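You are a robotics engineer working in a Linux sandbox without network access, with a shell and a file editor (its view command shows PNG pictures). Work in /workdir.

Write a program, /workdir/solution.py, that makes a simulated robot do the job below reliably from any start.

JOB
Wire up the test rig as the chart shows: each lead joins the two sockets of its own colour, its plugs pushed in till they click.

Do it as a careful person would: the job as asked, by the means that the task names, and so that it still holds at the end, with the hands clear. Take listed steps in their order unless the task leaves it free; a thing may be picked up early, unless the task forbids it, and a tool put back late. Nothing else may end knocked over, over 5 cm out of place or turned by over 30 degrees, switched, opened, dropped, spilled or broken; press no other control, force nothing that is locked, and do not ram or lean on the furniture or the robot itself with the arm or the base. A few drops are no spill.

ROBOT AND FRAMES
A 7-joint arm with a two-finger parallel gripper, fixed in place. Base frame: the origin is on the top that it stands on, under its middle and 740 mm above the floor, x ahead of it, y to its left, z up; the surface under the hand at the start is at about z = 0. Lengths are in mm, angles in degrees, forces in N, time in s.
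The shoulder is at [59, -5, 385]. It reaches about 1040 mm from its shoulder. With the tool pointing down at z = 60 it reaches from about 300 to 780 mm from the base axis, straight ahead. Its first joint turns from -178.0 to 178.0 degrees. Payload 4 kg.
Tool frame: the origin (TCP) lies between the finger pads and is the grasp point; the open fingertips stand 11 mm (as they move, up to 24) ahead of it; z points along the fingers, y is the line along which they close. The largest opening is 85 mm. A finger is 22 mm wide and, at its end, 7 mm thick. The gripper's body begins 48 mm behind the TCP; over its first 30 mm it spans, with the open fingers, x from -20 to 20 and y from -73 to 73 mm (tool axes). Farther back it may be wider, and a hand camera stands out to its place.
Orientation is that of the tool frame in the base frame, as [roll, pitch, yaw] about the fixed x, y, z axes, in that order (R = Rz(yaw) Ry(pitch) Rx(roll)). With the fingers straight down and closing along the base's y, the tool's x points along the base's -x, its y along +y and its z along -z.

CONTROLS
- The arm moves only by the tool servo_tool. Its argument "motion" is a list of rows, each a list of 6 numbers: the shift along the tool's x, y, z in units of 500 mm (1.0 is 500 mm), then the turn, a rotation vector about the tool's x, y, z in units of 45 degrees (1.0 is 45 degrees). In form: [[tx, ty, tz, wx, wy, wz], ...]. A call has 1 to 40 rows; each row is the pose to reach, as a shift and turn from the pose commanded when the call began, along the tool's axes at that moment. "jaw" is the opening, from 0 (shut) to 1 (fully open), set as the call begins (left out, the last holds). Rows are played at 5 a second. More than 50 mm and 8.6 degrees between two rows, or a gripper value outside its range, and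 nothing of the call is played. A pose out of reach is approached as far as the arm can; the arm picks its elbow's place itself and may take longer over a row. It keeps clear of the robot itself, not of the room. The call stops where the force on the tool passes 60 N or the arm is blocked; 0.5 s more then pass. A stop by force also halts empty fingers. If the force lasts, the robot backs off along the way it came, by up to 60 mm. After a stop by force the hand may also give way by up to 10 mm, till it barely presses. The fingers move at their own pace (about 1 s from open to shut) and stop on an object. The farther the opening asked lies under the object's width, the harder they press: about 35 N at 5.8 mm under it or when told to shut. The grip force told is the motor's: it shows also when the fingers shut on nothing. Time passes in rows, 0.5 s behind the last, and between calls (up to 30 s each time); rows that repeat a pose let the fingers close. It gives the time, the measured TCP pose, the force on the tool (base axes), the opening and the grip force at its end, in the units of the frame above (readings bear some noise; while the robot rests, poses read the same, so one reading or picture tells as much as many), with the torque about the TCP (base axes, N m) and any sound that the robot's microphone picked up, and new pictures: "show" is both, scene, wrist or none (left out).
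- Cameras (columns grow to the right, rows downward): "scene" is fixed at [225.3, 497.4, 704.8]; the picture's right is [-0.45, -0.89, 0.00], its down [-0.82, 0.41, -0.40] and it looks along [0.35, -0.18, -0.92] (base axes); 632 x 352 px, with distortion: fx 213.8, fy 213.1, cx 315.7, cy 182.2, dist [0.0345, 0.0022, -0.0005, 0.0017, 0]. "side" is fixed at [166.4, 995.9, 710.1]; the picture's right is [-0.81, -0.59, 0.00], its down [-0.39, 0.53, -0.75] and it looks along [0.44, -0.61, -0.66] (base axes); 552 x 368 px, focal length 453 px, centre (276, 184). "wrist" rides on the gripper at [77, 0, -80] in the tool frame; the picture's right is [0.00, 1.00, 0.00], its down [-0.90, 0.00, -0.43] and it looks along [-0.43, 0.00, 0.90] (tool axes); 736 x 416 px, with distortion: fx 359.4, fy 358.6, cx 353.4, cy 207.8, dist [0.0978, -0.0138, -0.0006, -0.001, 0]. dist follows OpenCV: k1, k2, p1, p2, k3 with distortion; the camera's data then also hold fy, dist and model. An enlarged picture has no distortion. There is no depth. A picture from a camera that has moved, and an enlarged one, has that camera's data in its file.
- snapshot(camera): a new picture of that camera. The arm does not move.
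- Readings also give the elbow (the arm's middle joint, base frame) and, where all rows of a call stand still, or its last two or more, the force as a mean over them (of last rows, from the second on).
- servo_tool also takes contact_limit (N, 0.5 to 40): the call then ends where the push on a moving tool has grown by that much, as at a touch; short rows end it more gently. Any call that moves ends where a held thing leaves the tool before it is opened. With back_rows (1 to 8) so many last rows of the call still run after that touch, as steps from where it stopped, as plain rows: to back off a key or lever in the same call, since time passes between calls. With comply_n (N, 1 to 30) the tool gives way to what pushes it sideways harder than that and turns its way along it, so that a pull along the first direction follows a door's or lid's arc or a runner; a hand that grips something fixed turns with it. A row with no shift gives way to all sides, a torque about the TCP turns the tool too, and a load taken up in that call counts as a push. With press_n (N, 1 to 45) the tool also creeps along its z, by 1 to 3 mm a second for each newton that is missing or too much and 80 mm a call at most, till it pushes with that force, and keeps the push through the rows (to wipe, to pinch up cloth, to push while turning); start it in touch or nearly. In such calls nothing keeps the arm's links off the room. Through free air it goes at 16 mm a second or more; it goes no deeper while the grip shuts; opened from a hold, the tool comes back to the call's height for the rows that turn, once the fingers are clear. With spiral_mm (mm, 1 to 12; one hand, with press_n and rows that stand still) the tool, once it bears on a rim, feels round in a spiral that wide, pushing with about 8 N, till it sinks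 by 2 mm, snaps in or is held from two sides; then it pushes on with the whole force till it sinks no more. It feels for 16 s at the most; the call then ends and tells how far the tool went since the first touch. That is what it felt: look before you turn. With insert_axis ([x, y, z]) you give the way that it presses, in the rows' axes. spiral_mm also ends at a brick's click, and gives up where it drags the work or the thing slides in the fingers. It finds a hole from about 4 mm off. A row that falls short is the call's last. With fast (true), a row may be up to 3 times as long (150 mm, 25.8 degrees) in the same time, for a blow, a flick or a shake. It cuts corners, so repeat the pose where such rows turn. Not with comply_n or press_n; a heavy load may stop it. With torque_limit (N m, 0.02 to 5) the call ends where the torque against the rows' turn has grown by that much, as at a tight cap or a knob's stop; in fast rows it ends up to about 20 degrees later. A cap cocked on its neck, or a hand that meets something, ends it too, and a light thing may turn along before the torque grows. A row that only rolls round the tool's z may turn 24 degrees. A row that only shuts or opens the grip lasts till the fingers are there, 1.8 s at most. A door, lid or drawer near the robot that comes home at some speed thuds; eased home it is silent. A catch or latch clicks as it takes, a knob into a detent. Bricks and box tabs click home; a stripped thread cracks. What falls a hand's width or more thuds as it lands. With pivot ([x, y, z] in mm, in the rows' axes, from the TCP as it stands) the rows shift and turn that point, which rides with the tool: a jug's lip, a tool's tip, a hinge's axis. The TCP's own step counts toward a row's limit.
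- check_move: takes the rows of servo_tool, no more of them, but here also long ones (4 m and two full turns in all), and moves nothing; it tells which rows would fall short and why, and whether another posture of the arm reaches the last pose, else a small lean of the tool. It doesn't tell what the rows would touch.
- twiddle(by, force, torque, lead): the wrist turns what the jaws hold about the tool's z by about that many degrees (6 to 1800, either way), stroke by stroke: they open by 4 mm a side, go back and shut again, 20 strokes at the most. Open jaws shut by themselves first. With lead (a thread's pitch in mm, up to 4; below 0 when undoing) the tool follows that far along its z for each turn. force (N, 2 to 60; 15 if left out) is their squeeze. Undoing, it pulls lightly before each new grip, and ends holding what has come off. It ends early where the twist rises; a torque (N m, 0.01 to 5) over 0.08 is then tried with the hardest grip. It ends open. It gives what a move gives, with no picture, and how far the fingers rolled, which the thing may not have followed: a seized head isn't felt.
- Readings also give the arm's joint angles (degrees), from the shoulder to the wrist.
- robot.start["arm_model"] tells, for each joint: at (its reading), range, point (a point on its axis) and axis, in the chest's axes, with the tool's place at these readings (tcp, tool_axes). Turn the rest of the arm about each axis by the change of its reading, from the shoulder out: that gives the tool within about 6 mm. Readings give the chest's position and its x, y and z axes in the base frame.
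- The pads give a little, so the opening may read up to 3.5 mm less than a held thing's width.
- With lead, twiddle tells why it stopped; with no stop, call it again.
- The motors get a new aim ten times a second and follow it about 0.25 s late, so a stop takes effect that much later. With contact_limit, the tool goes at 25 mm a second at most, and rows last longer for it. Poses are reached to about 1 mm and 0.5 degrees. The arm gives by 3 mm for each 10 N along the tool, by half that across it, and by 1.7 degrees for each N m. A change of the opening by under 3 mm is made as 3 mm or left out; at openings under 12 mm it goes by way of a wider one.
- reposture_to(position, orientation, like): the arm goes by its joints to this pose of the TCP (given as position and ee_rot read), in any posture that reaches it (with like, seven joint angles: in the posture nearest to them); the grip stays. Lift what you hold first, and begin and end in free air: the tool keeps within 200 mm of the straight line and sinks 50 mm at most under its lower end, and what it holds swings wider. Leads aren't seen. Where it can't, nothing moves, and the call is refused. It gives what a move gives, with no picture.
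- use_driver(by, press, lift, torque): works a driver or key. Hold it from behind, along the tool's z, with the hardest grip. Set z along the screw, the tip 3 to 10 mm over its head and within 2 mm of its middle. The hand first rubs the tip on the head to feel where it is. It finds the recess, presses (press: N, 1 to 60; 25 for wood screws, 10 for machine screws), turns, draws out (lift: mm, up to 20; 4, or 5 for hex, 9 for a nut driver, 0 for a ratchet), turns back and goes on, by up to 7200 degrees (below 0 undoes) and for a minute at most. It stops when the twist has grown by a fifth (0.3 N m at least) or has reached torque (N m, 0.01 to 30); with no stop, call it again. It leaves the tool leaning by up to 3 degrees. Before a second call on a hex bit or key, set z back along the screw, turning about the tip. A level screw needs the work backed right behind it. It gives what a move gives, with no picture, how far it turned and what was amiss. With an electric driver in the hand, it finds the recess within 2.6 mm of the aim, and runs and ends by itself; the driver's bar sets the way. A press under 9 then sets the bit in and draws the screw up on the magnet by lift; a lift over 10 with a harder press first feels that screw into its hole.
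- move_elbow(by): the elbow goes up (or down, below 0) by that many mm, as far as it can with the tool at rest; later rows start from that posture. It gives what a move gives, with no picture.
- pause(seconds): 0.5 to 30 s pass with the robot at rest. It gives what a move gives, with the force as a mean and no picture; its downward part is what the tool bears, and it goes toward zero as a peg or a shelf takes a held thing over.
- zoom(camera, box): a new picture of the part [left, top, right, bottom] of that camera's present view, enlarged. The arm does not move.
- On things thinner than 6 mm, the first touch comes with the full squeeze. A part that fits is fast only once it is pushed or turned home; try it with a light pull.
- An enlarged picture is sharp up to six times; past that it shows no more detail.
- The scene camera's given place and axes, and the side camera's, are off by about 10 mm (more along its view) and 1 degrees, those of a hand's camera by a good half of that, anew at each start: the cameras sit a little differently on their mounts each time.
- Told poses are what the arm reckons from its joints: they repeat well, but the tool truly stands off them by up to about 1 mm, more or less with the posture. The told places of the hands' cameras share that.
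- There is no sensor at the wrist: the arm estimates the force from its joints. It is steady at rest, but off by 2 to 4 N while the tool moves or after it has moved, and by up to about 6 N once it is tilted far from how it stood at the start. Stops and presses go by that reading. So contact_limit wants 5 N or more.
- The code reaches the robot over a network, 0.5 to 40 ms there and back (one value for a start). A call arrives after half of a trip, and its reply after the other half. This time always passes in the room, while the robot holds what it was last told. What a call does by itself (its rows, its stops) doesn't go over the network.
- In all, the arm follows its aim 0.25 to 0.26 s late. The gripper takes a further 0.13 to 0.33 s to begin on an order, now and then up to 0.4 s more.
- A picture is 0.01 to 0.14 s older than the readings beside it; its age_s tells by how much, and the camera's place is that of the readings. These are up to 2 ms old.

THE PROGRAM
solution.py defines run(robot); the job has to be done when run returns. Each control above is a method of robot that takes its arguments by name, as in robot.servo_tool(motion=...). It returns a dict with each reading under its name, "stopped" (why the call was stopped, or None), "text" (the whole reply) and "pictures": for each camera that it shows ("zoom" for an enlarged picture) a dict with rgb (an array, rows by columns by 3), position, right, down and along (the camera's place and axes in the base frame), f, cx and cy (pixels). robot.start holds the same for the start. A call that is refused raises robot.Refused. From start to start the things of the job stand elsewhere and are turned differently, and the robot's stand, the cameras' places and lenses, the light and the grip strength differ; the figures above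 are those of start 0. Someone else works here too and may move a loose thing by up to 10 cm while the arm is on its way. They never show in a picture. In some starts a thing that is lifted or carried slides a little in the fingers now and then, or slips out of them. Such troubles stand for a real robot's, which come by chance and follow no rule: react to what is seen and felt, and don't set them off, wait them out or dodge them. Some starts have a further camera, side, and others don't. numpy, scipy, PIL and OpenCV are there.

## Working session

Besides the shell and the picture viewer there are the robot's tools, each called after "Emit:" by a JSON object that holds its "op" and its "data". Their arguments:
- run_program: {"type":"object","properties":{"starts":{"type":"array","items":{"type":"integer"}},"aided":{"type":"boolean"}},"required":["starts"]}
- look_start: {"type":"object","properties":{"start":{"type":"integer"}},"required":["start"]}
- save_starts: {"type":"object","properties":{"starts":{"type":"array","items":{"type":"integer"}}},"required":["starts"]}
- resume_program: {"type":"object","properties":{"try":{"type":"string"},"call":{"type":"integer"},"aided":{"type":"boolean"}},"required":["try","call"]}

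Start 0 reads:
time: 0.0
position: [537.5, 82.2, 266.4]
ee_rot: [180.0, 0.1, -179.9]
contact_force: [0.0, 0.0, 0.0]
moment: [0.0, 0.0, 0.0]
grip_width: 85.3
gripper_force: 0.1
joint angles: [-15.8, 38.3, -42.1, 90.0, 27.9, 62.5, 146.8]
elbow: [306.1, -77.0, 718.0]
chest position: [-0.1, -0.1, 384.7]
chest axes: [[1.0, 0.0, 0.0], [0.0, 1.0, 0.0], [0.0, 0.0, 1.0]]
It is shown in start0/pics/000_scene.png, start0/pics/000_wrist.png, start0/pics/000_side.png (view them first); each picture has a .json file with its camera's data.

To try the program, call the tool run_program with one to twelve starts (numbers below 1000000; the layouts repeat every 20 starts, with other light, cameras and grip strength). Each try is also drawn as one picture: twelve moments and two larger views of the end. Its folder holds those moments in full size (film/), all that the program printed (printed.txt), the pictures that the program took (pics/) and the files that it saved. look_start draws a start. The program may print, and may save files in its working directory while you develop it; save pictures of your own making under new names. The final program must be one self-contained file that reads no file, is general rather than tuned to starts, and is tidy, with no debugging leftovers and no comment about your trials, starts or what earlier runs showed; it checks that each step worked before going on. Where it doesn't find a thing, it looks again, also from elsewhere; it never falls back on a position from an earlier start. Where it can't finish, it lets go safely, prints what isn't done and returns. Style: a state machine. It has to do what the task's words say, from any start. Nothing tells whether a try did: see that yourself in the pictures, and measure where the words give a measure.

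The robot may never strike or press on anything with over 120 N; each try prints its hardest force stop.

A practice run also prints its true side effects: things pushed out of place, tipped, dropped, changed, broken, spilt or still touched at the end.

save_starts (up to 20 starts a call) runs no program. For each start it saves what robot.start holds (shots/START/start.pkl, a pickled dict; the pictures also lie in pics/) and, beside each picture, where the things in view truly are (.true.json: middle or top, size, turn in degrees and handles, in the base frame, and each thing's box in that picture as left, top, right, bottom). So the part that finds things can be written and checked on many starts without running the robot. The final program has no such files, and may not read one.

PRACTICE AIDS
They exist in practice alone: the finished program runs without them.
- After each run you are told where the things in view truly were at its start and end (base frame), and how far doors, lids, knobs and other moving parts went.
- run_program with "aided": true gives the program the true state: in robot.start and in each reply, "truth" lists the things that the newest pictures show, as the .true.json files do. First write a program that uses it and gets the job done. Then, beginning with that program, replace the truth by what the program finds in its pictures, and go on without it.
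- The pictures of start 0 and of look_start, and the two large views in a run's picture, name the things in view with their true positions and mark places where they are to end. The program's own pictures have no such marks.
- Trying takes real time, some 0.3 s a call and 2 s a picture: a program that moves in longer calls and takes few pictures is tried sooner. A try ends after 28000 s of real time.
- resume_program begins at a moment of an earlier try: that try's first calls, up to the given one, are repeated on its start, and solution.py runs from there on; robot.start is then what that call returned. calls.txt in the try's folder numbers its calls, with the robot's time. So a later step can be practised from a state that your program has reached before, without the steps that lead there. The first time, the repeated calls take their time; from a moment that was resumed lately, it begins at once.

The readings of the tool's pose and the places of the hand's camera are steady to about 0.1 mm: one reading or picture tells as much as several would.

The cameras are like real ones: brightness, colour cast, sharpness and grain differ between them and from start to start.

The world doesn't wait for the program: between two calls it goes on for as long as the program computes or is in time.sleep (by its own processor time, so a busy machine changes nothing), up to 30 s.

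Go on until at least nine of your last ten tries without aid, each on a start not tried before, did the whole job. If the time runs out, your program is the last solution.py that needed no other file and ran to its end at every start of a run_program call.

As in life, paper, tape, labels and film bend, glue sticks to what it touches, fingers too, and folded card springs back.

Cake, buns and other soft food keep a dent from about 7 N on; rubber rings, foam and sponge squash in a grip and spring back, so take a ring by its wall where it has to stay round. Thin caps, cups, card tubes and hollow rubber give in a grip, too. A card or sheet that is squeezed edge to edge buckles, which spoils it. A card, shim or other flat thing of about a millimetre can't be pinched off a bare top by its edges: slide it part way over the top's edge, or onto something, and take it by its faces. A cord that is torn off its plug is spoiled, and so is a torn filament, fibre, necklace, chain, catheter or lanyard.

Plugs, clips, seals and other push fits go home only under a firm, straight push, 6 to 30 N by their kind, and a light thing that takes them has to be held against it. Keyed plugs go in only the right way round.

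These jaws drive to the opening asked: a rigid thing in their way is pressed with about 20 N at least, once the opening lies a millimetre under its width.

```bash
cd /workdir; ls -laR . | head -50; cat start0/pics/*.json; nproc; free -g; python3 -c "import numpy, scipy, cv2, PIL; print(numpy.__version__, scipy.__version__, cv2.__version__, PIL.__version__)"; python3 --version
```

```text
.:
total 16
drwxr-xr-x  4 agent agent 4096 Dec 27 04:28 .
drwxr-xr-x 22 root  root  4096 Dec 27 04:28 ..
drwxr-xr-x  2 agent agent 4096 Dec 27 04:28 pics
drwxr-xr-x  3 agent agent 4096 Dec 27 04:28 start0

./pics:
total 8
drwxr-xr-x 2 agent agent 4096 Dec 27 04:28 .
drwxr-xr-x 4 agent agent 4096 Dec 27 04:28 ..

./start0:
total 12
drwxr-xr-x 3 agent agent 4096 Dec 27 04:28 .
drwxr-xr-x 4 agent agent 4096 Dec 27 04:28 ..
drwxr-xr-x 2 agent agent 4096 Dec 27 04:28 pics

./start0/pics:
total 860
drwxr-xr-x 2 agent agent   4096 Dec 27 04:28 .
drwxr-xr-x 3 agent agent   4096 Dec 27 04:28 ..
-rw-r--r-- 1 agent agent    274 Jan  1  1970 000_scene.json
-rw-r--r-- 1 agent agent 269636 Jan  1  1970 000_scene.png
-rw-r--r-- 1 agent agent    192 Jan  1  1970 000_side.json
-rw-r--r-- 1 agent agent 252086 Jan  1  1970 000_side.png
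-rw-r--r-- 1 agent agent    269 Jan  1  1970 000_wrist.json
-rw-r--r-- 1 agent agent 333050 Jan  1  1970 000_wrist.png
{"position": [225.3, 497.4, 704.8], "right": [-0.4496, -0.8932, 0.0], "down": [-0.8201, 0.4128, -0.3962], "along": [0.3539, -0.1781, -0.9182], "f": 213.8, "cx": 315.7, "cy": 182.2, "fy": 213.1, "dist": [0.0345, 0.0022, -0.0005, 0.0017, 0], "model": "radial", "age_s": 0.072}{"position": [166.4, 995.9, 710.1], "right": [-0.8096, -0.587, 0.0], "down": [-0.3863, 0.5327, -0.753], "along": [0.442, -0.6096, -0.658], "f": 453.3, "cx": 276.0, "cy": 184.0, "age_s": 0.079}{"position": [460.0, 81.9, 345.6], "right": [-0.0011, 1.0, 0.0016], "down": [0.9021, 0.0003, 0.4315], "along": [0.4316, 0.002, -0.9021], "f": 359.4, "cx": 353.4, "cy": 207.8, "fy": 358.6, "dist": [0.0978, -0.0138, -0.0006, -0.001, 0], "model": "radial", "age_s": 0.029}2
               total        used        free      shared  buff/cache   available
Mem:               3           0           3           0           0           3
Swap:              0           0           0
2.3.5 1.16.1 4.12.0 12.3.0
Python 3.13.15
```

View /workdir/start0/pics/000_scene.png

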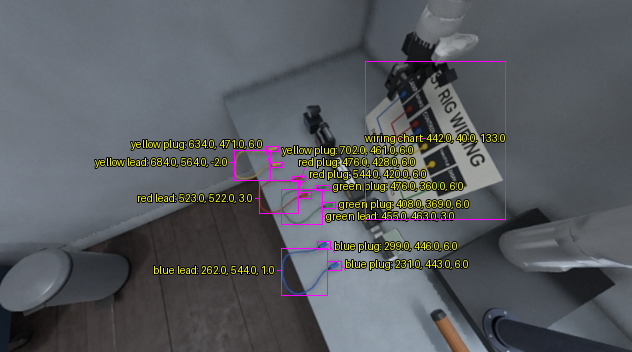

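View /workdir/start0/pics/000_wrist.png

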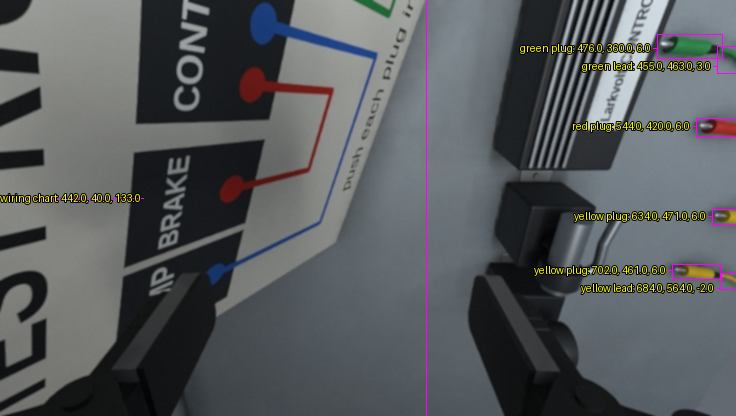

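View /workdir/start0/pics/000_side.png

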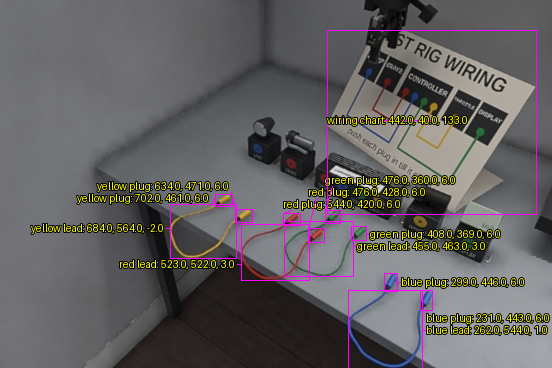

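Emit:
{"op": "save_starts", "data": {"starts": [0,1,2,3,4,5,6,7,8,9,10,11,12,13,14,15,16,17,18,19]}}

```text
shots/0: start.pkl, pics/000_scene.true.json, pics/000_wrist.true.json, pics/000_side.true.json
shots/1: start.pkl, pics/000_scene.true.json, pics/000_wrist.true.json, pics/000_side.true.json
shots/2: start.pkl, pics/000_scene.true.json, pics/000_wrist.true.json, pics/000_side.true.json
shots/3: start.pkl, pics/000_scene.true.json, pics/000_wrist.true.json, pics/000_side.true.json
shots/4: start.pkl, pics/000_scene.true.json, pics/000_wrist.true.json, pics/000_side.true.json
shots/5: start.pkl, pics/000_scene.true.json, pics/000_wrist.true.json, pics/000_side.true.json
shots/6: start.pkl, pics/000_scene.true.json, pics/000_wrist.true.json, pics/000_side.true.json
shots/7: start.pkl, pics/000_scene.true.json, pics/000_wrist.true.json, pics/000_side.true.json
shots/8: start.pkl, pics/000_scene.true.json, pics/000_wrist.true.json, pics/000_side.true.json
shots/9: start.pkl, pics/000_scene.true.json, pics/000_wrist.true.json, pics/000_side.true.json
shots/10: start.pkl, pics/000_scene.true.json, pics/000_wrist.true.json, pics/000_side.true.json
shots/11: start.pkl, pics/000_scene.true.json, pics/000_wrist.true.json, pics/000_side.true.json
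shots/12: start.pkl, pics/000_scene.true.json, pics/000_wrist.true.json, pics/000_side.true.json
shots/13: start.pkl, pics/000_scene.true.json, pics/000_wrist.true.json, pics/000_side.true.json
shots/14: start.pkl, pics/000_scene.true.json, pics/000_wrist.true.json, pics/000_side.true.json
shots/15: start.pkl, pics/000_scene.true.json, pics/000_wrist.true.json, pics/000_side.true.json
shots/16: start.pkl, pics/000_scene.true.json, pics/000_wrist.true.json, pics/000_side.true.json
shots/17: start.pkl, pics/000_scene.true.json, pics/000_wrist.true.json, pics/000_side.true.json
shots/18: start.pkl, pics/000_scene.true.json, pics/000_wrist.true.json, pics/000_side.true.json
shots/19: start.pkl, pics/000_scene.true.json, pics/000_wrist.true.json, pics/000_side.true.json
```

```bash
cd /workdir; ls -R shots/0; cat shots/0/pics/000_scene.true.json; echo; cat shots/0/pics/000_side.true.json; echo; python3 -c "
import pickle
d=pickle.load(open('shots/0/start.pkl','rb'))
for k,v in d.items():
    if k=='pictures':
        for c,p in v.items(): print(c,{a:(b if a!='rgb' else b.shape) for a,b in p.items()})
    else: print(k,':',v)
"
```

```text
shots/0:
pics
start.pkl

shots/0/pics:
000_scene.json
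000_scene.png
000_scene.true.json
000_side.json
000_side.png
000_side.true.json
000_wrist.json
000_wrist.png
000_wrist.true.json
{"time_s": 0.0, "things": [{"name": "blue lead", "centre": [262.0, 544.0, 1.0], "corners": [[313.0, 577.0, -1.0], [217.0, 584.0, -2.0], [230.0, 465.0, 6.0], [298.0, 467.0, 6.0]], "top_z": 6.0, "box": [281, 248, 327, 295]}, {"name": "blue plug", "centre": [299.0, 446.0, 6.0], "size": [13.0, 13.0, 48.0], "yaw": -178.0, "tilt": 91, "foot_top_z": [-2.0, 14.0], "box": [317, 241, 330, 249]}, {"name": "blue plug", "centre": [231.0, 443.0, 6.0], "size": [13.0, 13.0, 48.0], "yaw": -178.0, "tilt": 91, "foot_top_z": [-2.0, 14.0], "box": [327, 261, 341, 270]}, {"name": "red lead", "centre": [523.0, 522.0, 3.0], "corners": [[486.0, 570.0, 4.0], [479.0, 450.0, 6.0], [547.0, 441.0, 6.0], [570.0, 557.0, 2.0]], "top_z": 7.0, "box": [259, 180, 298, 213]}, {"name": "red plug", "centre": [544.0, 420.0, 6.0], "size": [13.0, 13.0, 48.0], "yaw": 172.0, "tilt": 91, "foot_top_z": [-1.0, 14.0], "box": [292, 176, 305, 181]}, {"name": "red plug", "centre": [476.0, 428.0, 6.0], "size": [13.0, 13.0, 48.0], "yaw": 172.0, "tilt": 91, "foot_top_z": [-2.0, 14.0], "box": [298, 192, 311, 198]}, {"name": "yellow lead", "centre": [684.0, 564.0, -2.0], "corners": [[661.0, 619.0, -10.0], [638.0, 493.0, 6.0], [705.0, 482.0, 6.0], [744.0, 583.0, -2.0]], "top_z": 6.0, "box": [234, 150, 270, 180]}, {"name": "yellow plug", "centre": [702.0, 461.0, 6.0], "size": [13.0, 13.0, 48.0], "yaw": 171.0, "tilt": 91, "foot_top_z": [-2.0, 14.0], "box": [266, 146, 278, 151]}, {"name": "yellow plug", "centre": [634.0, 471.0, 6.0], "size": [13.0, 13.0, 48.0], "yaw": 171.0, "tilt": 91, "foot_top_z": [-2.0, 14.0], "box": [269, 162, 282, 167]}, {"name": "green lead", "centre": [455.0, 463.0, 3.0], "corners":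 [[410.0, 505.0, 2.0], [411.0, 391.0, 6.0], [479.0, 381.0, 6.0], [507.0, 496.0, 2.0]], "top_z": 6.0, "box": [281, 189, 322, 224]}, {"name": "green plug", "centre": [476.0, 360.0, 6.0], "size": [13.0, 13.0, 48.0], "yaw": 172.0, "tilt": 91, "foot_top_z": [-1.0, 14.0], "box": [316, 185, 329, 190]}, {"name": "green plug", "centre": [408.0, 369.0, 6.0], "size": [13.0, 13.0, 48.0], "yaw": 172.0, "tilt": 91, "foot_top_z": [-1.0, 14.0], "box": [322, 202, 335, 208]}, {"name": "wiring chart", "centre": [442.0, 40.0, 133.0], "size": [420.0, 193.0, 265.0], "yaw": 162.0, "tilt": 0, "foot_top_z": [0.0, 265.0], "box": [365, 61, 505, 219]}]}
{"time_s": 0.0, "things": [{"name": "blue lead", "centre": [262.0, 544.0, 1.0], "corners": [[313.0, 577.0, -1.0], [217.0, 584.0, -2.0], [230.0, 465.0, 6.0], [298.0, 467.0, 6.0]], "top_z": 6.0, "box": [348, 290, 422, 368]}, {"name": "blue plug", "centre": [299.0, 446.0, 6.0], "size": [13.0, 13.0, 48.0], "yaw": -178.0, "tilt": 91, "foot_top_z": [-2.0, 14.0], "box": [384, 273, 397, 291]}, {"name": "blue plug", "centre": [231.0, 443.0, 6.0], "size": [13.0, 13.0, 48.0], "yaw": -178.0, "tilt": 91, "foot_top_z": [-2.0, 14.0], "box": [420, 290, 432, 310]}, {"name": "red lead", "centre": [523.0, 522.0, 3.0], "corners": [[486.0, 570.0, 4.0], [479.0, 450.0, 6.0], [547.0, 441.0, 6.0], [570.0, 557.0, 2.0]], "top_z": 7.0, "box": [241, 224, 309, 280]}, {"name": "red plug", "centre": [544.0, 420.0, 6.0], "size": [13.0, 13.0, 48.0], "yaw": 172.0, "tilt": 91, "foot_top_z": [-1.0, 14.0], "box": [283, 213, 300, 225]}, {"name": "red plug", "centre": [476.0, 428.0, 6.0], "size": [13.0, 13.0, 48.0], "yaw": 172.0, "tilt": 91, "foot_top_z": [-2.0, 14.0], "box": [308, 228, 324, 242]}, {"name": "yellow lead", "centre": [684.0, 564.0, -2.0], "corners": [[661.0, 619.0, -10.0],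 [638.0, 493.0, 6.0], [705.0, 482.0, 6.0], [744.0, 583.0, -2.0]], "top_z": 6.0, "box": [170, 204, 236, 258]}, {"name": "yellow plug", "centre": [702.0, 461.0, 6.0], "size": [13.0, 13.0, 48.0], "yaw": 171.0, "tilt": 91, "foot_top_z": [-2.0, 14.0], "box": [215, 194, 232, 206]}, {"name": "yellow plug", "centre": [634.0, 471.0, 6.0], "size": [13.0, 13.0, 48.0], "yaw": 171.0, "tilt": 91, "foot_top_z": [-2.0, 14.0], "box": [235, 209, 252, 222]}, {"name": "green lead", "centre": [455.0, 463.0, 3.0], "corners": [[410.0, 505.0, 2.0], [411.0, 391.0, 6.0], [479.0, 381.0, 6.0], [507.0, 496.0, 2.0]], "top_z": 6.0, "box": [284, 221, 353, 276]}, {"name": "green plug", "centre": [476.0, 360.0, 6.0], "size": [13.0, 13.0, 48.0], "yaw": 172.0, "tilt": 91, "foot_top_z": [-1.0, 14.0], "box": [325, 210, 340, 223]}, {"name": "green plug", "centre": [408.0, 369.0, 6.0], "size": [13.0, 13.0, 48.0], "yaw": 172.0, "tilt": 91, "foot_top_z": [-1.0, 14.0], "box": [351, 226, 366, 240]}, {"name": "wiring chart", "centre": [442.0, 40.0, 133.0], "size": [420.0, 193.0, 265.0], "yaw": 162.0, "tilt": 0, "foot_top_z": [0.0, 265.0], "box": [327, 30, 536, 214]}]}
stopped : None
text : time: 0.0
position: [537.5, 82.2, 266.4]
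ee_rot: [180.0, 0.1, -179.9]
contact_force: [0.0, 0.0, 0.0]
moment: [0.0, 0.0, 0.0]
grip_width: 85.3
gripper_force: 0.1
joint angles: [-15.8, 38.3, -42.1, 90.0, 27.9, 62.5, 146.8]
elbow: [306.1, -77.0, 718.0]
chest position: [-0.1, -0.1, 384.7]
chest axes: [[1.0, 0.0, 0.0], [0.0, 1.0, 0.0], [0.0, 0.0, 1.0]]
time : 0.0
position : [537.5, 82.2, 266.4]
ee_rot : [180.0, 0.1, -179.9]
contact_force : [0.0, 0.0, 0.0]
moment : [0.0, 0.0, 0.0]
grip_width : 85.3
gripper_force : 0.1
joint angles : [-15.8, 38.3, -42.1, 90.0, 27.9, 62.5, 146.8]
elbow : [306.1, -77.0, 718.0]
chest position : [-0.1, -0.1, 384.7]
chest axes : [[1.0, 0.0, 0.0], [0.0, 1.0, 0.0], [0.0, 0.0, 1.0]]
scene {'position': array([225.3, 497.4, 704.8]), 'right': array([-0.4496, -0.8932,  0.    ]), 'down': array([-0.8201,  0.4128, -0.3962]), 'along': array([ 0.3539, -0.1781, -0.9182]), 'f': 213.8, 'cx': 315.7, 'cy': 182.2, 'fy': 213.1, 'dist': array([ 0.0345,  0.0022, -0.0005,  0.0017,  0.    ]), 'model': 'radial', 'age_s': 0.072, 'rgb': (352, 632, 3)}
wrist {'position': array([460. ,  81.9, 345.6]), 'right': array([-0.0011,  1.    ,  0.0016]), 'down': array([9.021e-01, 3.000e-04, 4.315e-01]), 'along': array([ 0.4316,  0.002 , -0.9021]), 'f': 359.4, 'cx': 353.4, 'cy': 207.8, 'fy': 358.6, 'dist': array([ 0.0978, -0.0138, -0.0006, -0.001 ,  0.    ]), 'model': 'radial', 'age_s': 0.029, 'rgb': (416, 736, 3)}
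side {'position': array([166.4, 995.9, 710.1]), 'right': array([-0.8096, -0.587 ,  0.    ]), 'down': array([-0.3863,  0.5327, -0.753 ]), 'along': array([ 0.442 , -0.6096, -0.658 ]), 'f': 453.3, 'cx': 276.0, 'cy': 184.0, 'age_s': 0.079, 'rgb': (368, 552, 3)}
arm_model : {'at': [-15.76, 38.27, -42.08, 90.03, 27.93, 62.54, 146.78], 'range': [[-175.0, 175.0], [-126.0, 126.0], [-175.0, 175.0], [2.0, 145.0], [-175.0, 175.0], [-117.0, 117.0], [-175.0, 175.0]], 'point': [[60.0, 0.0, -128.3], [58.5, -5.2, 0.0], [182.2, -46.7, 165.2], [305.7, -76.6, 333.0], [458.5, 30.3, 239.7], [537.0, 82.0, 191.0], [537.2, 82.2, 23.5]], 'axis': [[0.0, 0.0, 1.0], [0.2716, 0.9624, 0.0], [-0.5961, 0.1682, -0.7851], [-0.3048, 0.8572, 0.4151], [-0.7424, -0.4869, 0.4602], [-0.5487, 0.836, -0.0008], [-0.0014, 0.0001, 1.0]], 'slides': [False, False, False, False, False, False, False], 'tcp': [537.4, 82.2, -118.5], 'tool_axes': [[-1.0, -0.001, -0.0014], [-0.001, 1.0, -0.0001], [0.0014, -0.0001, -1.0]]}
```

```bash
cd /workdir; mkdir -p dev; python3 -c "
import pickle, numpy as np, cv2, json
for cam in ['side','scene','wrist']:
    ims=[]
    for s in range(20):
        d=pickle.load(open(f'shots/{s}/start.pkl','rb'))
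        p=d['pictures'].get(cam)
        im=p['rgb'][:,:,::-1].copy() if p else np.zeros((368,552,3),np.uint8)
        if cam=='side': print(s, d['position'], d['ee_rot'], {c:(q['rgb'].shape, np.round(q['position']), q['f']) for c,q in d['pictures'].items()})
        h,w=im.shape[:2]
        c=np.zeros((420,740 if cam!='side' else 640,3),np.uint8)
        sc=min(c.shape[0]/h,c.shape[1]/w)
        im=cv2.resize(im,None,fx=sc,fy=sc)
        c[:im.shape[0],:im.shape[1]]=im[:c.shape[0],:c.shape[1]]
        cv2.putText(c,str(s),(5,25),0,1,(0,255,255),2)
        ims.append(c)
    for k in range(0,20,6):
        g=ims[k:k+6]
        while len(g)<6: g.append(g[0]*0)
        cv2.imwrite(f'dev/m_{cam}_{k}.png',np.vstack([np.hstack(g[i:i+2]) for i in (0,2,4)]))
"
```

```text
0 [537.5, 82.2, 266.4] [180.0, 0.1, -179.9] {'scene': ((352, 632, 3), array([225., 497., 705.]), 213.8), 'wrist': ((416, 736, 3), array([460.,  82., 346.]), 359.4), 'side': ((368, 552, 3), array([166., 996., 710.]), 453.3)}
1 [470.7, 271.3, 337.8] [179.9, 0.1, -180.0] {'scene': ((352, 632, 3), array([ 58., 648., 700.]), 289.9), 'wrist': ((416, 736, 3), array([394., 271., 417.]), 359.4), 'side': ((368, 552, 3), array([808., 937., 668.]), 501.8)}
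2 [398.7, 369.8, 284.5] [-180.0, 0.0, 179.9] {'scene': ((352, 632, 3), array([ 61., 652., 543.]), 228.8), 'wrist': ((416, 736, 3), array([322., 369., 364.]), 359.4), 'side': ((368, 552, 3), array([ 924., 1093., 1053.]), 505.5)}
3 [398.6, 346.9, 273.8] [-180.0, -0.1, 180.0] {'scene': ((352, 632, 3), array([401., 498., 698.]), 238.8), 'wrist': ((416, 736, 3), array([321., 347., 353.]), 359.4), 'side': ((368, 552, 3), array([ -1., 944., 638.]), 505.5)}
4 [62.6, 435.2, 327.3] [179.9, 0.0, 180.0] {'scene': ((352, 632, 3), array([398., 648., 698.]), 190.4), 'wrist': ((416, 736, 3), array([-15., 435., 407.]), 359.4), 'side': ((368, 552, 3), array([820., 732., 783.]), 407.3)}
5 [-2.4, 459.7, 266.1] [-180.0, 0.0, -180.0] {'scene': ((352, 632, 3), array([217., 648., 698.]), 224.2), 'wrist': ((416, 736, 3), array([-80., 460., 346.]), 359.4), 'side': ((368, 552, 3), array([821., 912., 650.]), 463.8)}
6 [289.8, 342.0, 340.3] [-180.0, 0.0, -180.0] {'scene': ((352, 632, 3), array([ 60., 652., 702.]), 213.2), 'wrist': ((416, 736, 3), array([213., 342., 420.]), 359.4), 'side': ((368, 552, 3), array([-416.,  840.,  870.]), 505.5)}
7 [495.3, 350.8, 314.6] [180.0, 0.0, -180.0] {'scene': ((352, 632, 3), array([224., 502., 698.]), 299.7), 'wrist': ((416, 736, 3), array([418., 351., 394.]), 359.4), 'side': ((368, 552, 3), array([-237.,  573.,  738.]), 501.3)}
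8 [433.3, 241.9, 316.3] [180.0, 0.0, -180.0] {'scene': ((352, 632, 3), array([ 60., 505., 703.]), 190.4), 'wrist': ((416, 736, 3), array([356., 242., 396.]), 359.4), 'side': ((368, 552, 3), array([-250.,  773., 1062.]), 505.5)}
9 [448.0, 103.5, 372.4] [180.0, 0.0, -180.0] {'scene': ((352, 632, 3), array([ 62., 649., 544.]), 196.1), 'wrist': ((416, 736, 3), array([371., 103., 452.]), 359.4), 'side': ((368, 552, 3), array([ 77., 869., 802.]), 434.5)}
10 [542.4, 30.1, 305.6] [180.0, 0.0, 180.0] {'scene': ((352, 632, 3), array([223., 493., 700.]), 222.6), 'wrist': ((416, 736, 3), array([466.,  30., 385.]), 359.4), 'side': ((368, 552, 3), array([-472., 1030., 1297.]), 505.5)}
11 [542.4, 29.7, 329.7] [-179.9, 0.0, -179.9] {'scene': ((352, 632, 3), array([222., 640., 542.]), 217.2), 'wrist': ((416, 736, 3), array([466.,  30., 409.]), 359.4), 'side': ((368, 552, 3), array([-96., 798., 792.]), 377.5)}
12 [496.6, 216.4, 333.2] [-180.0, 0.0, -180.0] {'scene': ((352, 632, 3), array([225., 497., 704.]), 236.4), 'wrist': ((416, 736, 3), array([420., 216., 412.]), 359.4), 'side': ((368, 552, 3), array([-133.,  744.,  673.]), 413.2)}
13 [234.0, 395.6, 332.1] [-180.0, 0.0, -180.0] {'scene': ((352, 632, 3), array([ 52., 642., 700.]), 300.7), 'wrist': ((416, 736, 3), array([157., 396., 411.]), 359.4), 'side': ((368, 552, 3), array([756., 857., 788.]), 445.3)}
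14 [516.4, 169.3, 316.5] [180.0, 0.0, 180.0] {'scene': ((352, 632, 3), array([223., 640., 542.]), 237.9), 'wrist': ((416, 736, 3), array([439., 170., 396.]), 359.4), 'side': ((368, 552, 3), array([-16., 663., 837.]), 427.3)}
15 [230.5, 492.2, 296.3] [-180.0, 0.0, -180.0] {'scene': ((352, 632, 3), array([396., 497., 699.]), 203.3), 'wrist': ((416, 736, 3), array([154., 492., 376.]), 359.4), 'side': ((368, 552, 3), array([853., 803., 810.]), 414.2)}
16 [77.1, 500.1, 334.1] [179.8, -0.1, 180.0] {'scene': ((352, 632, 3), array([396., 500., 698.]), 199.3), 'wrist': ((416, 736, 3), array([  1., 500., 413.]), 359.4), 'side': ((368, 552, 3), array([807., 740., 841.]), 416.4)}
17 [71.7, 454.9, 311.9] [-180.0, 0.0, 179.8] {'scene': ((352, 632, 3), array([225., 650., 699.]), 190.4), 'wrist': ((416, 736, 3), array([ -5., 455., 392.]), 359.4), 'side': ((368, 552, 3), array([783., -15., 761.]), 459.0)}
18 [543.7, -4.9, 364.3] [180.0, 0.1, -180.0] {'scene': ((352, 632, 3), array([ 53., 640., 702.]), 260.0), 'wrist': ((416, 736, 3), array([467.,  -5., 444.]), 359.4), 'side': ((368, 552, 3), array([-226.,  698.,  711.]), 398.6)}
19 [221.1, 403.1, 319.9] [180.0, 0.0, 179.9] {'scene': ((352, 632, 3), array([394., 502., 699.]), 190.4), 'wrist': ((416, 736, 3), array([142., 404., 398.]), 359.4), 'side': ((368, 552, 3), array([ 826., 1370., 1406.]), 505.5)}
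```

View /workdir/dev/m_side_0.png

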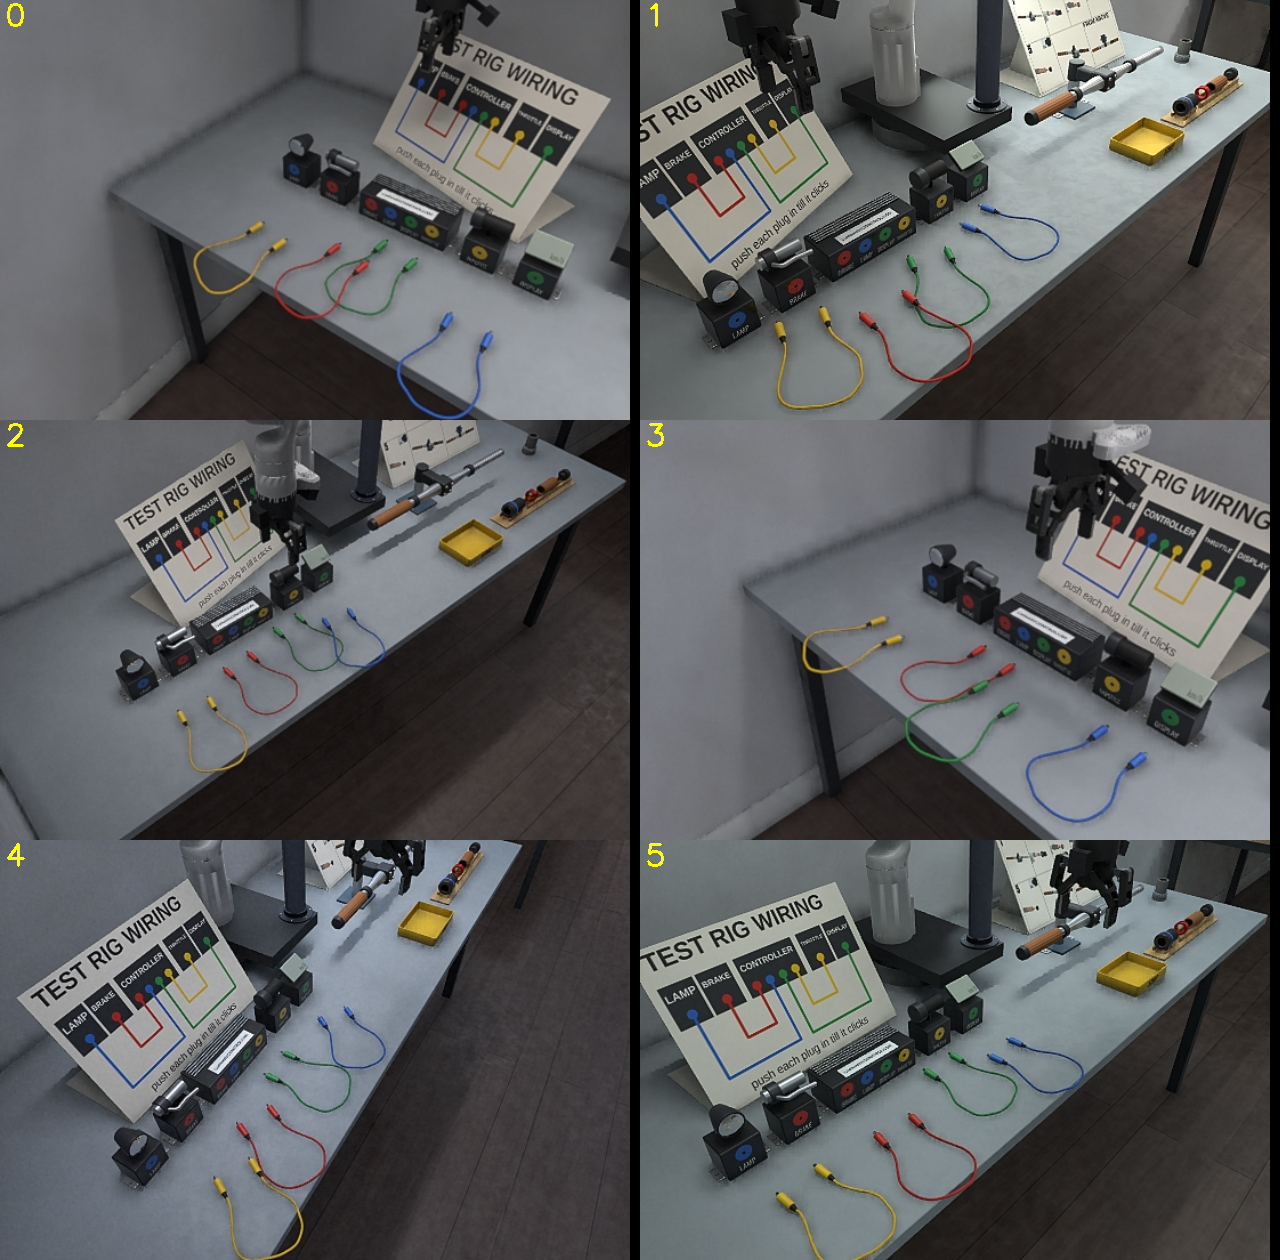

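View /workdir/dev/m_side_6.png

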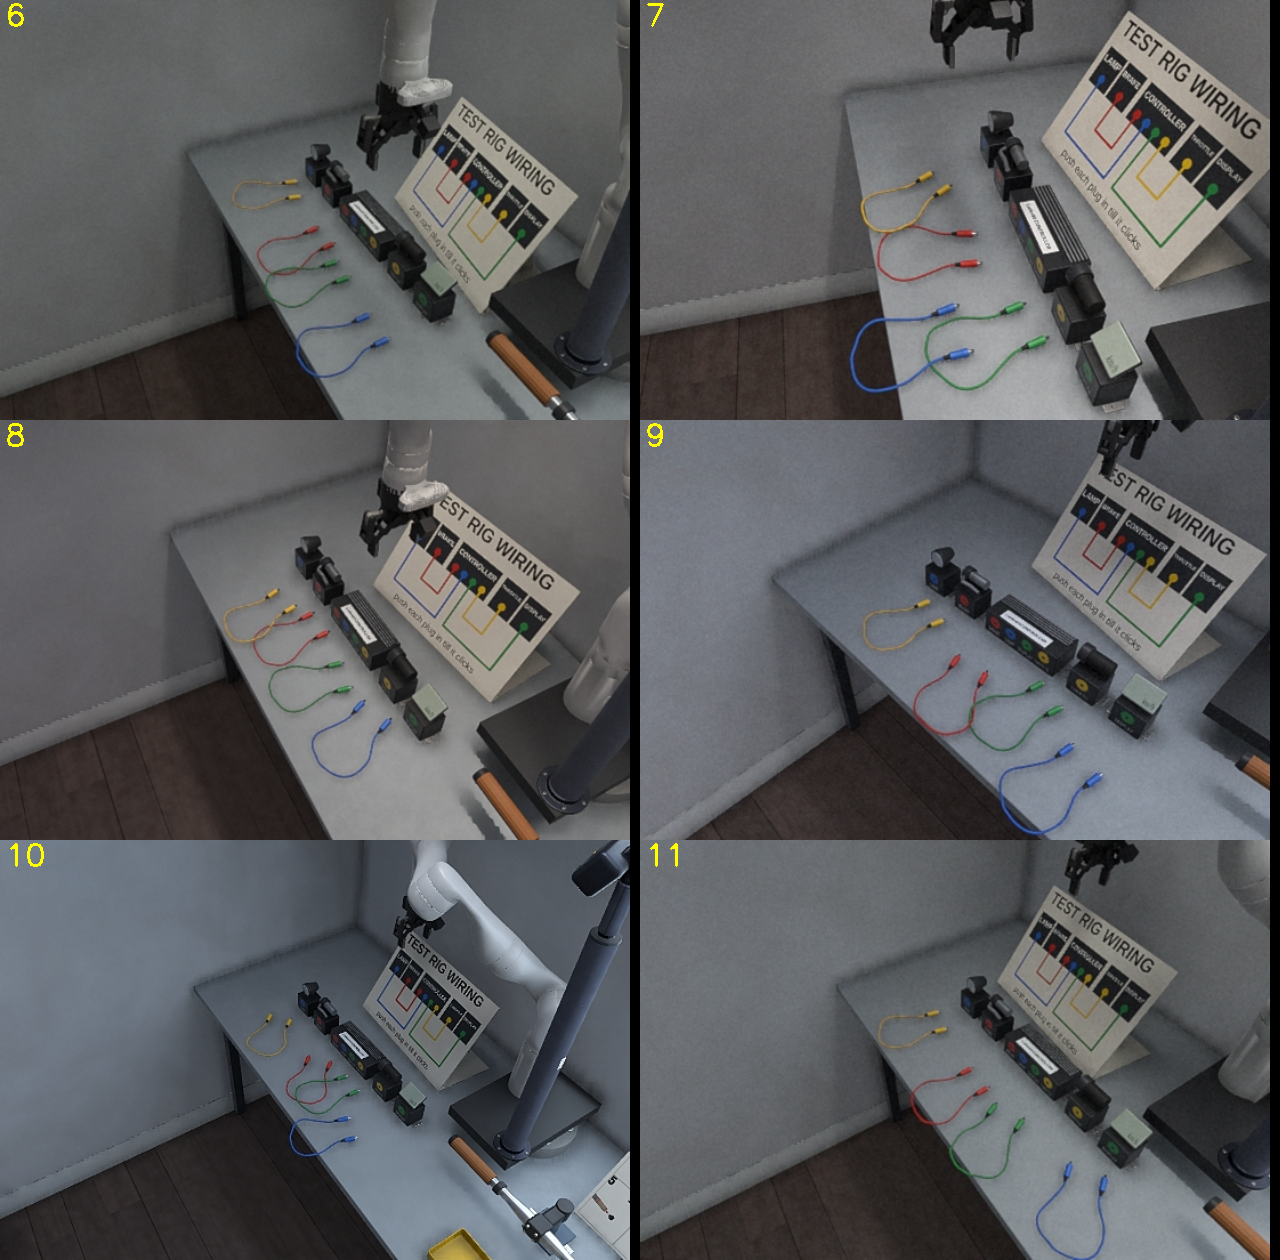

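View /workdir/dev/m_side_12.png

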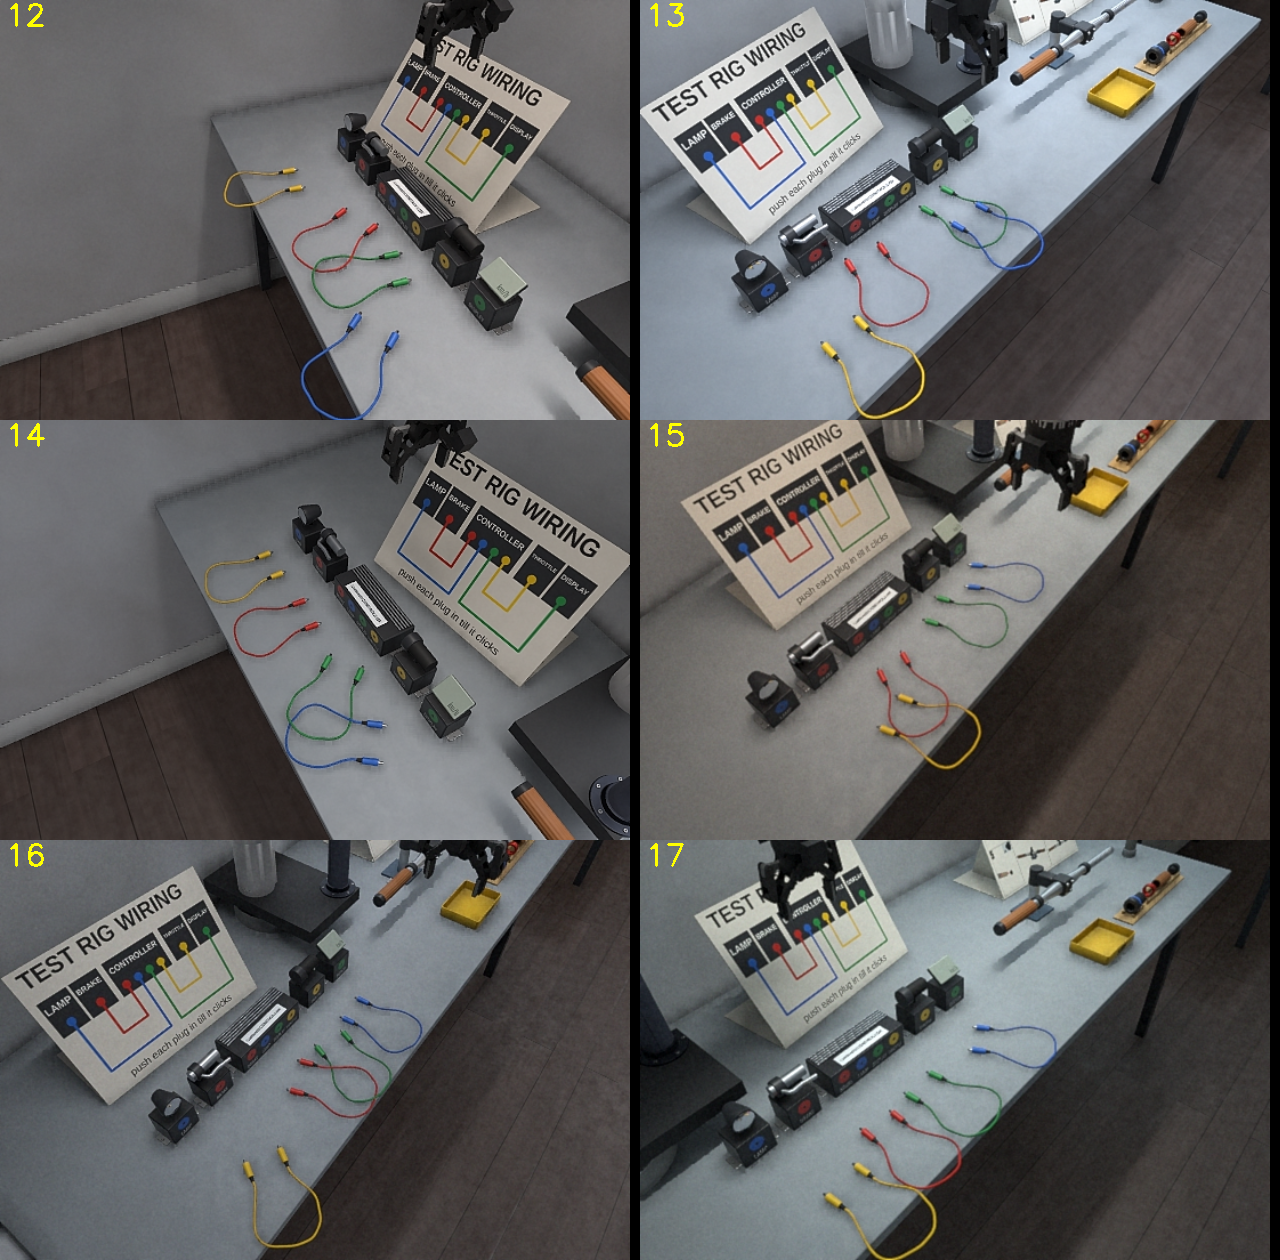

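```bash
cd /workdir; python3 -c "
import json,glob
names=set()
for s in range(20):
    T={}
    for f in glob.glob(f'shots/{s}/pics/*.true.json'):
        for t in json.load(open(f))['things']:
            T[(t['name'],tuple(t['centre']))]=t
            names.add(t['name'])
    print(s,' | '.join(f\"{k[0][0]} {int(k[1][0])},{int(k[1][1])},{int(k[1][2])} {int(t['yaw'])%360}\" for k,t in sorted(T.items()) if 'plug' in k[0] or 'chart' in k[0]))
print(names)
"
```

```text
0 b 231,443,6 182 | b 299,446,6 182 | g 408,369,6 172 | g 476,360,6 172 | r 476,428,6 172 | r 544,420,6 172 | w 442,40,133 162 | y 634,471,6 171 | y 702,461,6 171
1 b 132,349,6 193 | b 199,364,6 193 | g 281,392,6 155 | g 344,362,6 155 | r 401,423,9 174 | r 479,411,6 178 | w 472,41,133 200 | y 520,356,6 161 | y 586,334,6 161
2 b 223,419,6 165 | b 292,402,7 167 | g 329,348,6 181 | g 399,350,6 181 | r 491,370,6 183 | r 560,374,6 183 | w 386,54,133 193 | y 636,417,6 172 | y 705,407,6 171
3 b 210,377,6 175 | b 279,371,6 175 | g 405,433,6 176 | g 474,428,6 176 | r 472,364,6 179 | r 542,363,6 179 | w 409,32,133 170 | y 669,451,6 166 | y 736,435,6 166
4 b 103,412,6 147 | b 161,374,6 147 | g 283,362,6 182 | g 353,364,6 182 | r 422,411,6 157 | r 485,384,6 157 | y 534,446,6 154 | y 597,416,6 154
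5 b 93,400,6 186 | b 162,408,6 186 | g 212,348,6 179 | g 282,347,6 179 | r 386,415,6 172 | r 454,406,6 172 | y 557,391,6 184 | y 626,395,6 184
6 b 177,414,6 182 | b 246,416,6 182 | g 360,401,6 178 | g 416,400,6 179 | r 471,380,6 188 | r 540,387,6 188 | w 346,71,133 172 | y 679,369,6 164 | y 746,350,6 164
7 b 198,458,7 183 | b 280,459,6 191 | g 190,342,6 191 | g 258,355,6 191 | r 362,400,6 171 | r 431,390,6 166 | w 457,49,133 186 | y 550,402,6 210 | y 597,428,6 207
8 b 240,344,6 203 | b 304,371,6 203 | g 358,378,6 168 | g 426,363,6 168 | r 516,349,6 184 | r 584,354,6 185 | w 405,38,133 186 | y 623,382,7 192 | y 690,397,6 197
9 b 186,425,6 171 | b 254,414,6 171 | g 321,364,6 165 | g 382,343,6 168 | r 466,406,6 200 | r 537,417,6 196 | w 405,13,133 168 | y 645,369,6 164 | y 712,351,6 164
10 b 225,460,6 161 | b 290,438,6 161 | g 353,359,6 175 | g 419,356,7 170 | r 478,361,6 218 | r 531,405,6 219 | w 432,33,133 176 | y 704,369,6 218 | y 758,412,6 218
11 b 72,354,6 212 | b 130,391,6 212 | g 267,406,6 202 | g 331,432,6 202 | r 385,421,6 180 | r 454,420,6 180 | w 475,73,133 175 | y 606,398,6 166 | y 674,382,6 166
12 b 220,454,6 215 | b 277,493,6 215 | g 321,381,6 173 | g 386,361,6 171 | r 464,362,6 203 | r 533,399,6 204 | w 589,103,133 184 | y 647,455,6 172 | y 714,446,6 172
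13 b 215,429,7 184 | b 286,428,7 184 | g 228,344,6 188 | g 297,353,6 187 | r 424,360,6 167 | r 492,344,6 167 | y 555,450,6 179 | y 623,449,6 179
14 b 202,433,6 144 | b 257,389,7 144 | g 359,360,6 216 | g 414,402,6 214 | r 507,386,6 175 | r 575,380,6 175 | w 412,41,133 189 | y 669,388,6 179 | y 739,386,6 179
15 b 200,346,6 211 | b 259,382,6 211 | g 329,350,6 198 | g 395,372,6 198 | r 500,389,6 158 | r 560,381,6 157 | y 567,452,6 197 | y 636,469,6 196
16 b 150,390,6 185 | b 219,396,6 185 | g 260,418,6 160 | g 326,395,6 161 | r 368,390,7 197 | r 436,416,6 201 | y 561,478,6 151 | y 620,445,6 151
17 b 297,664,6 120 | b 332,604,6 120 | g 310,496,6 99 | g 313,427,6 94 | r 311,314,6 87 | r 322,376,6 87 | w -99,556,133 96 | y 355,258,6 94 | y 360,190,6 95
18 b 117,348,6 202 | b 181,373,6 202 | g 313,398,6 203 | g 377,425,6 203 | r 472,412,6 160 | r 537,388,6 160 | w 456,91,133 178 | y 622,387,6 155 | y 684,358,6 155
19 b 257,730,6 109 | b 279,665,6 109 | g 323,498,6 94 | g 328,426,7 93 | r 287,394,6 99 | r 298,325,6 99 | w -58,554,133 98 | y 287,185,6 75 | y 305,252,6 75
{'red lead', 'wiring chart', 'blue plug', 'yellow plug', 'green lead', 'red plug', 'green plug', 'blue lead', 'scrap tray', 'yellow lead'}
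```

View /workdir/dev/m_scene_0.png

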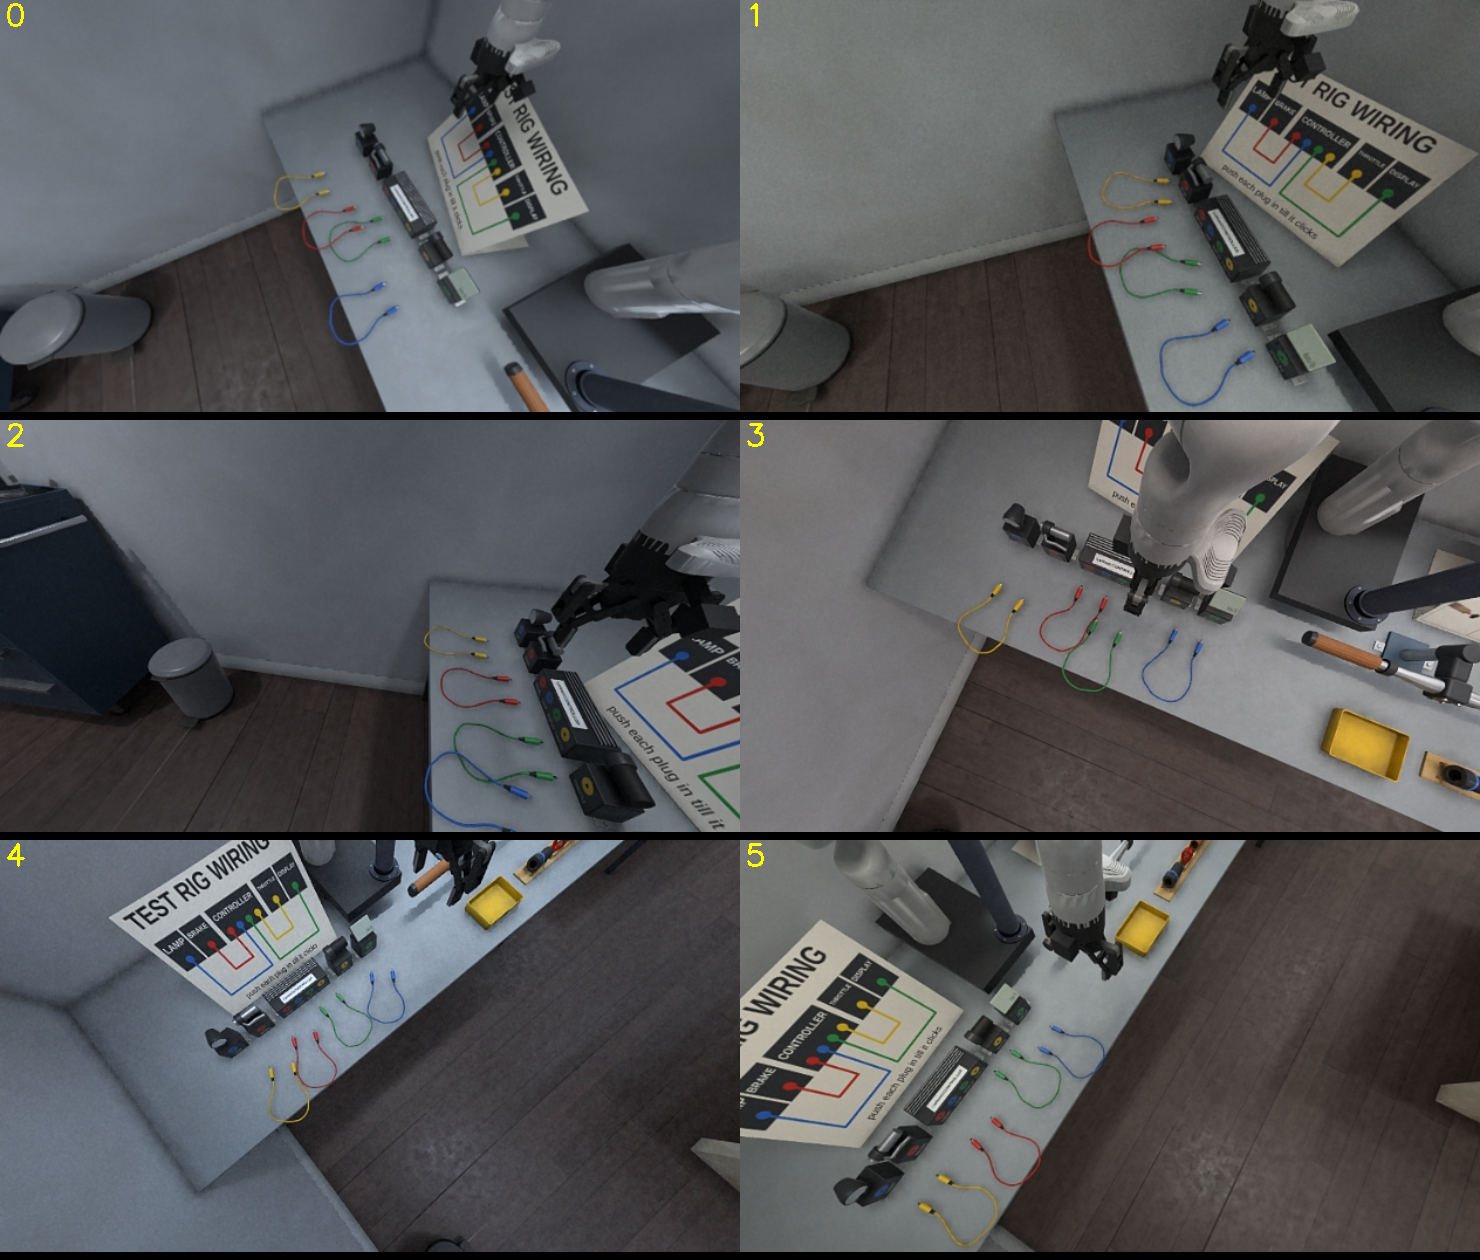

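```bash
cd /workdir; python3 -c "
import cv2,numpy as np
def L(s,c):
    im=cv2.imread(f'shots/{s}/pics/000_{c}.png'); o=np.zeros((416,736,3),np.uint8); o[:im.shape[0],:im.shape[1]]=im; return o
cv2.imwrite('dev/a.png',np.vstack([np.hstack([L(17,c),L(19,c)]) for c in ['scene','side','wrist']]))
"
```

```text
(no output)
```

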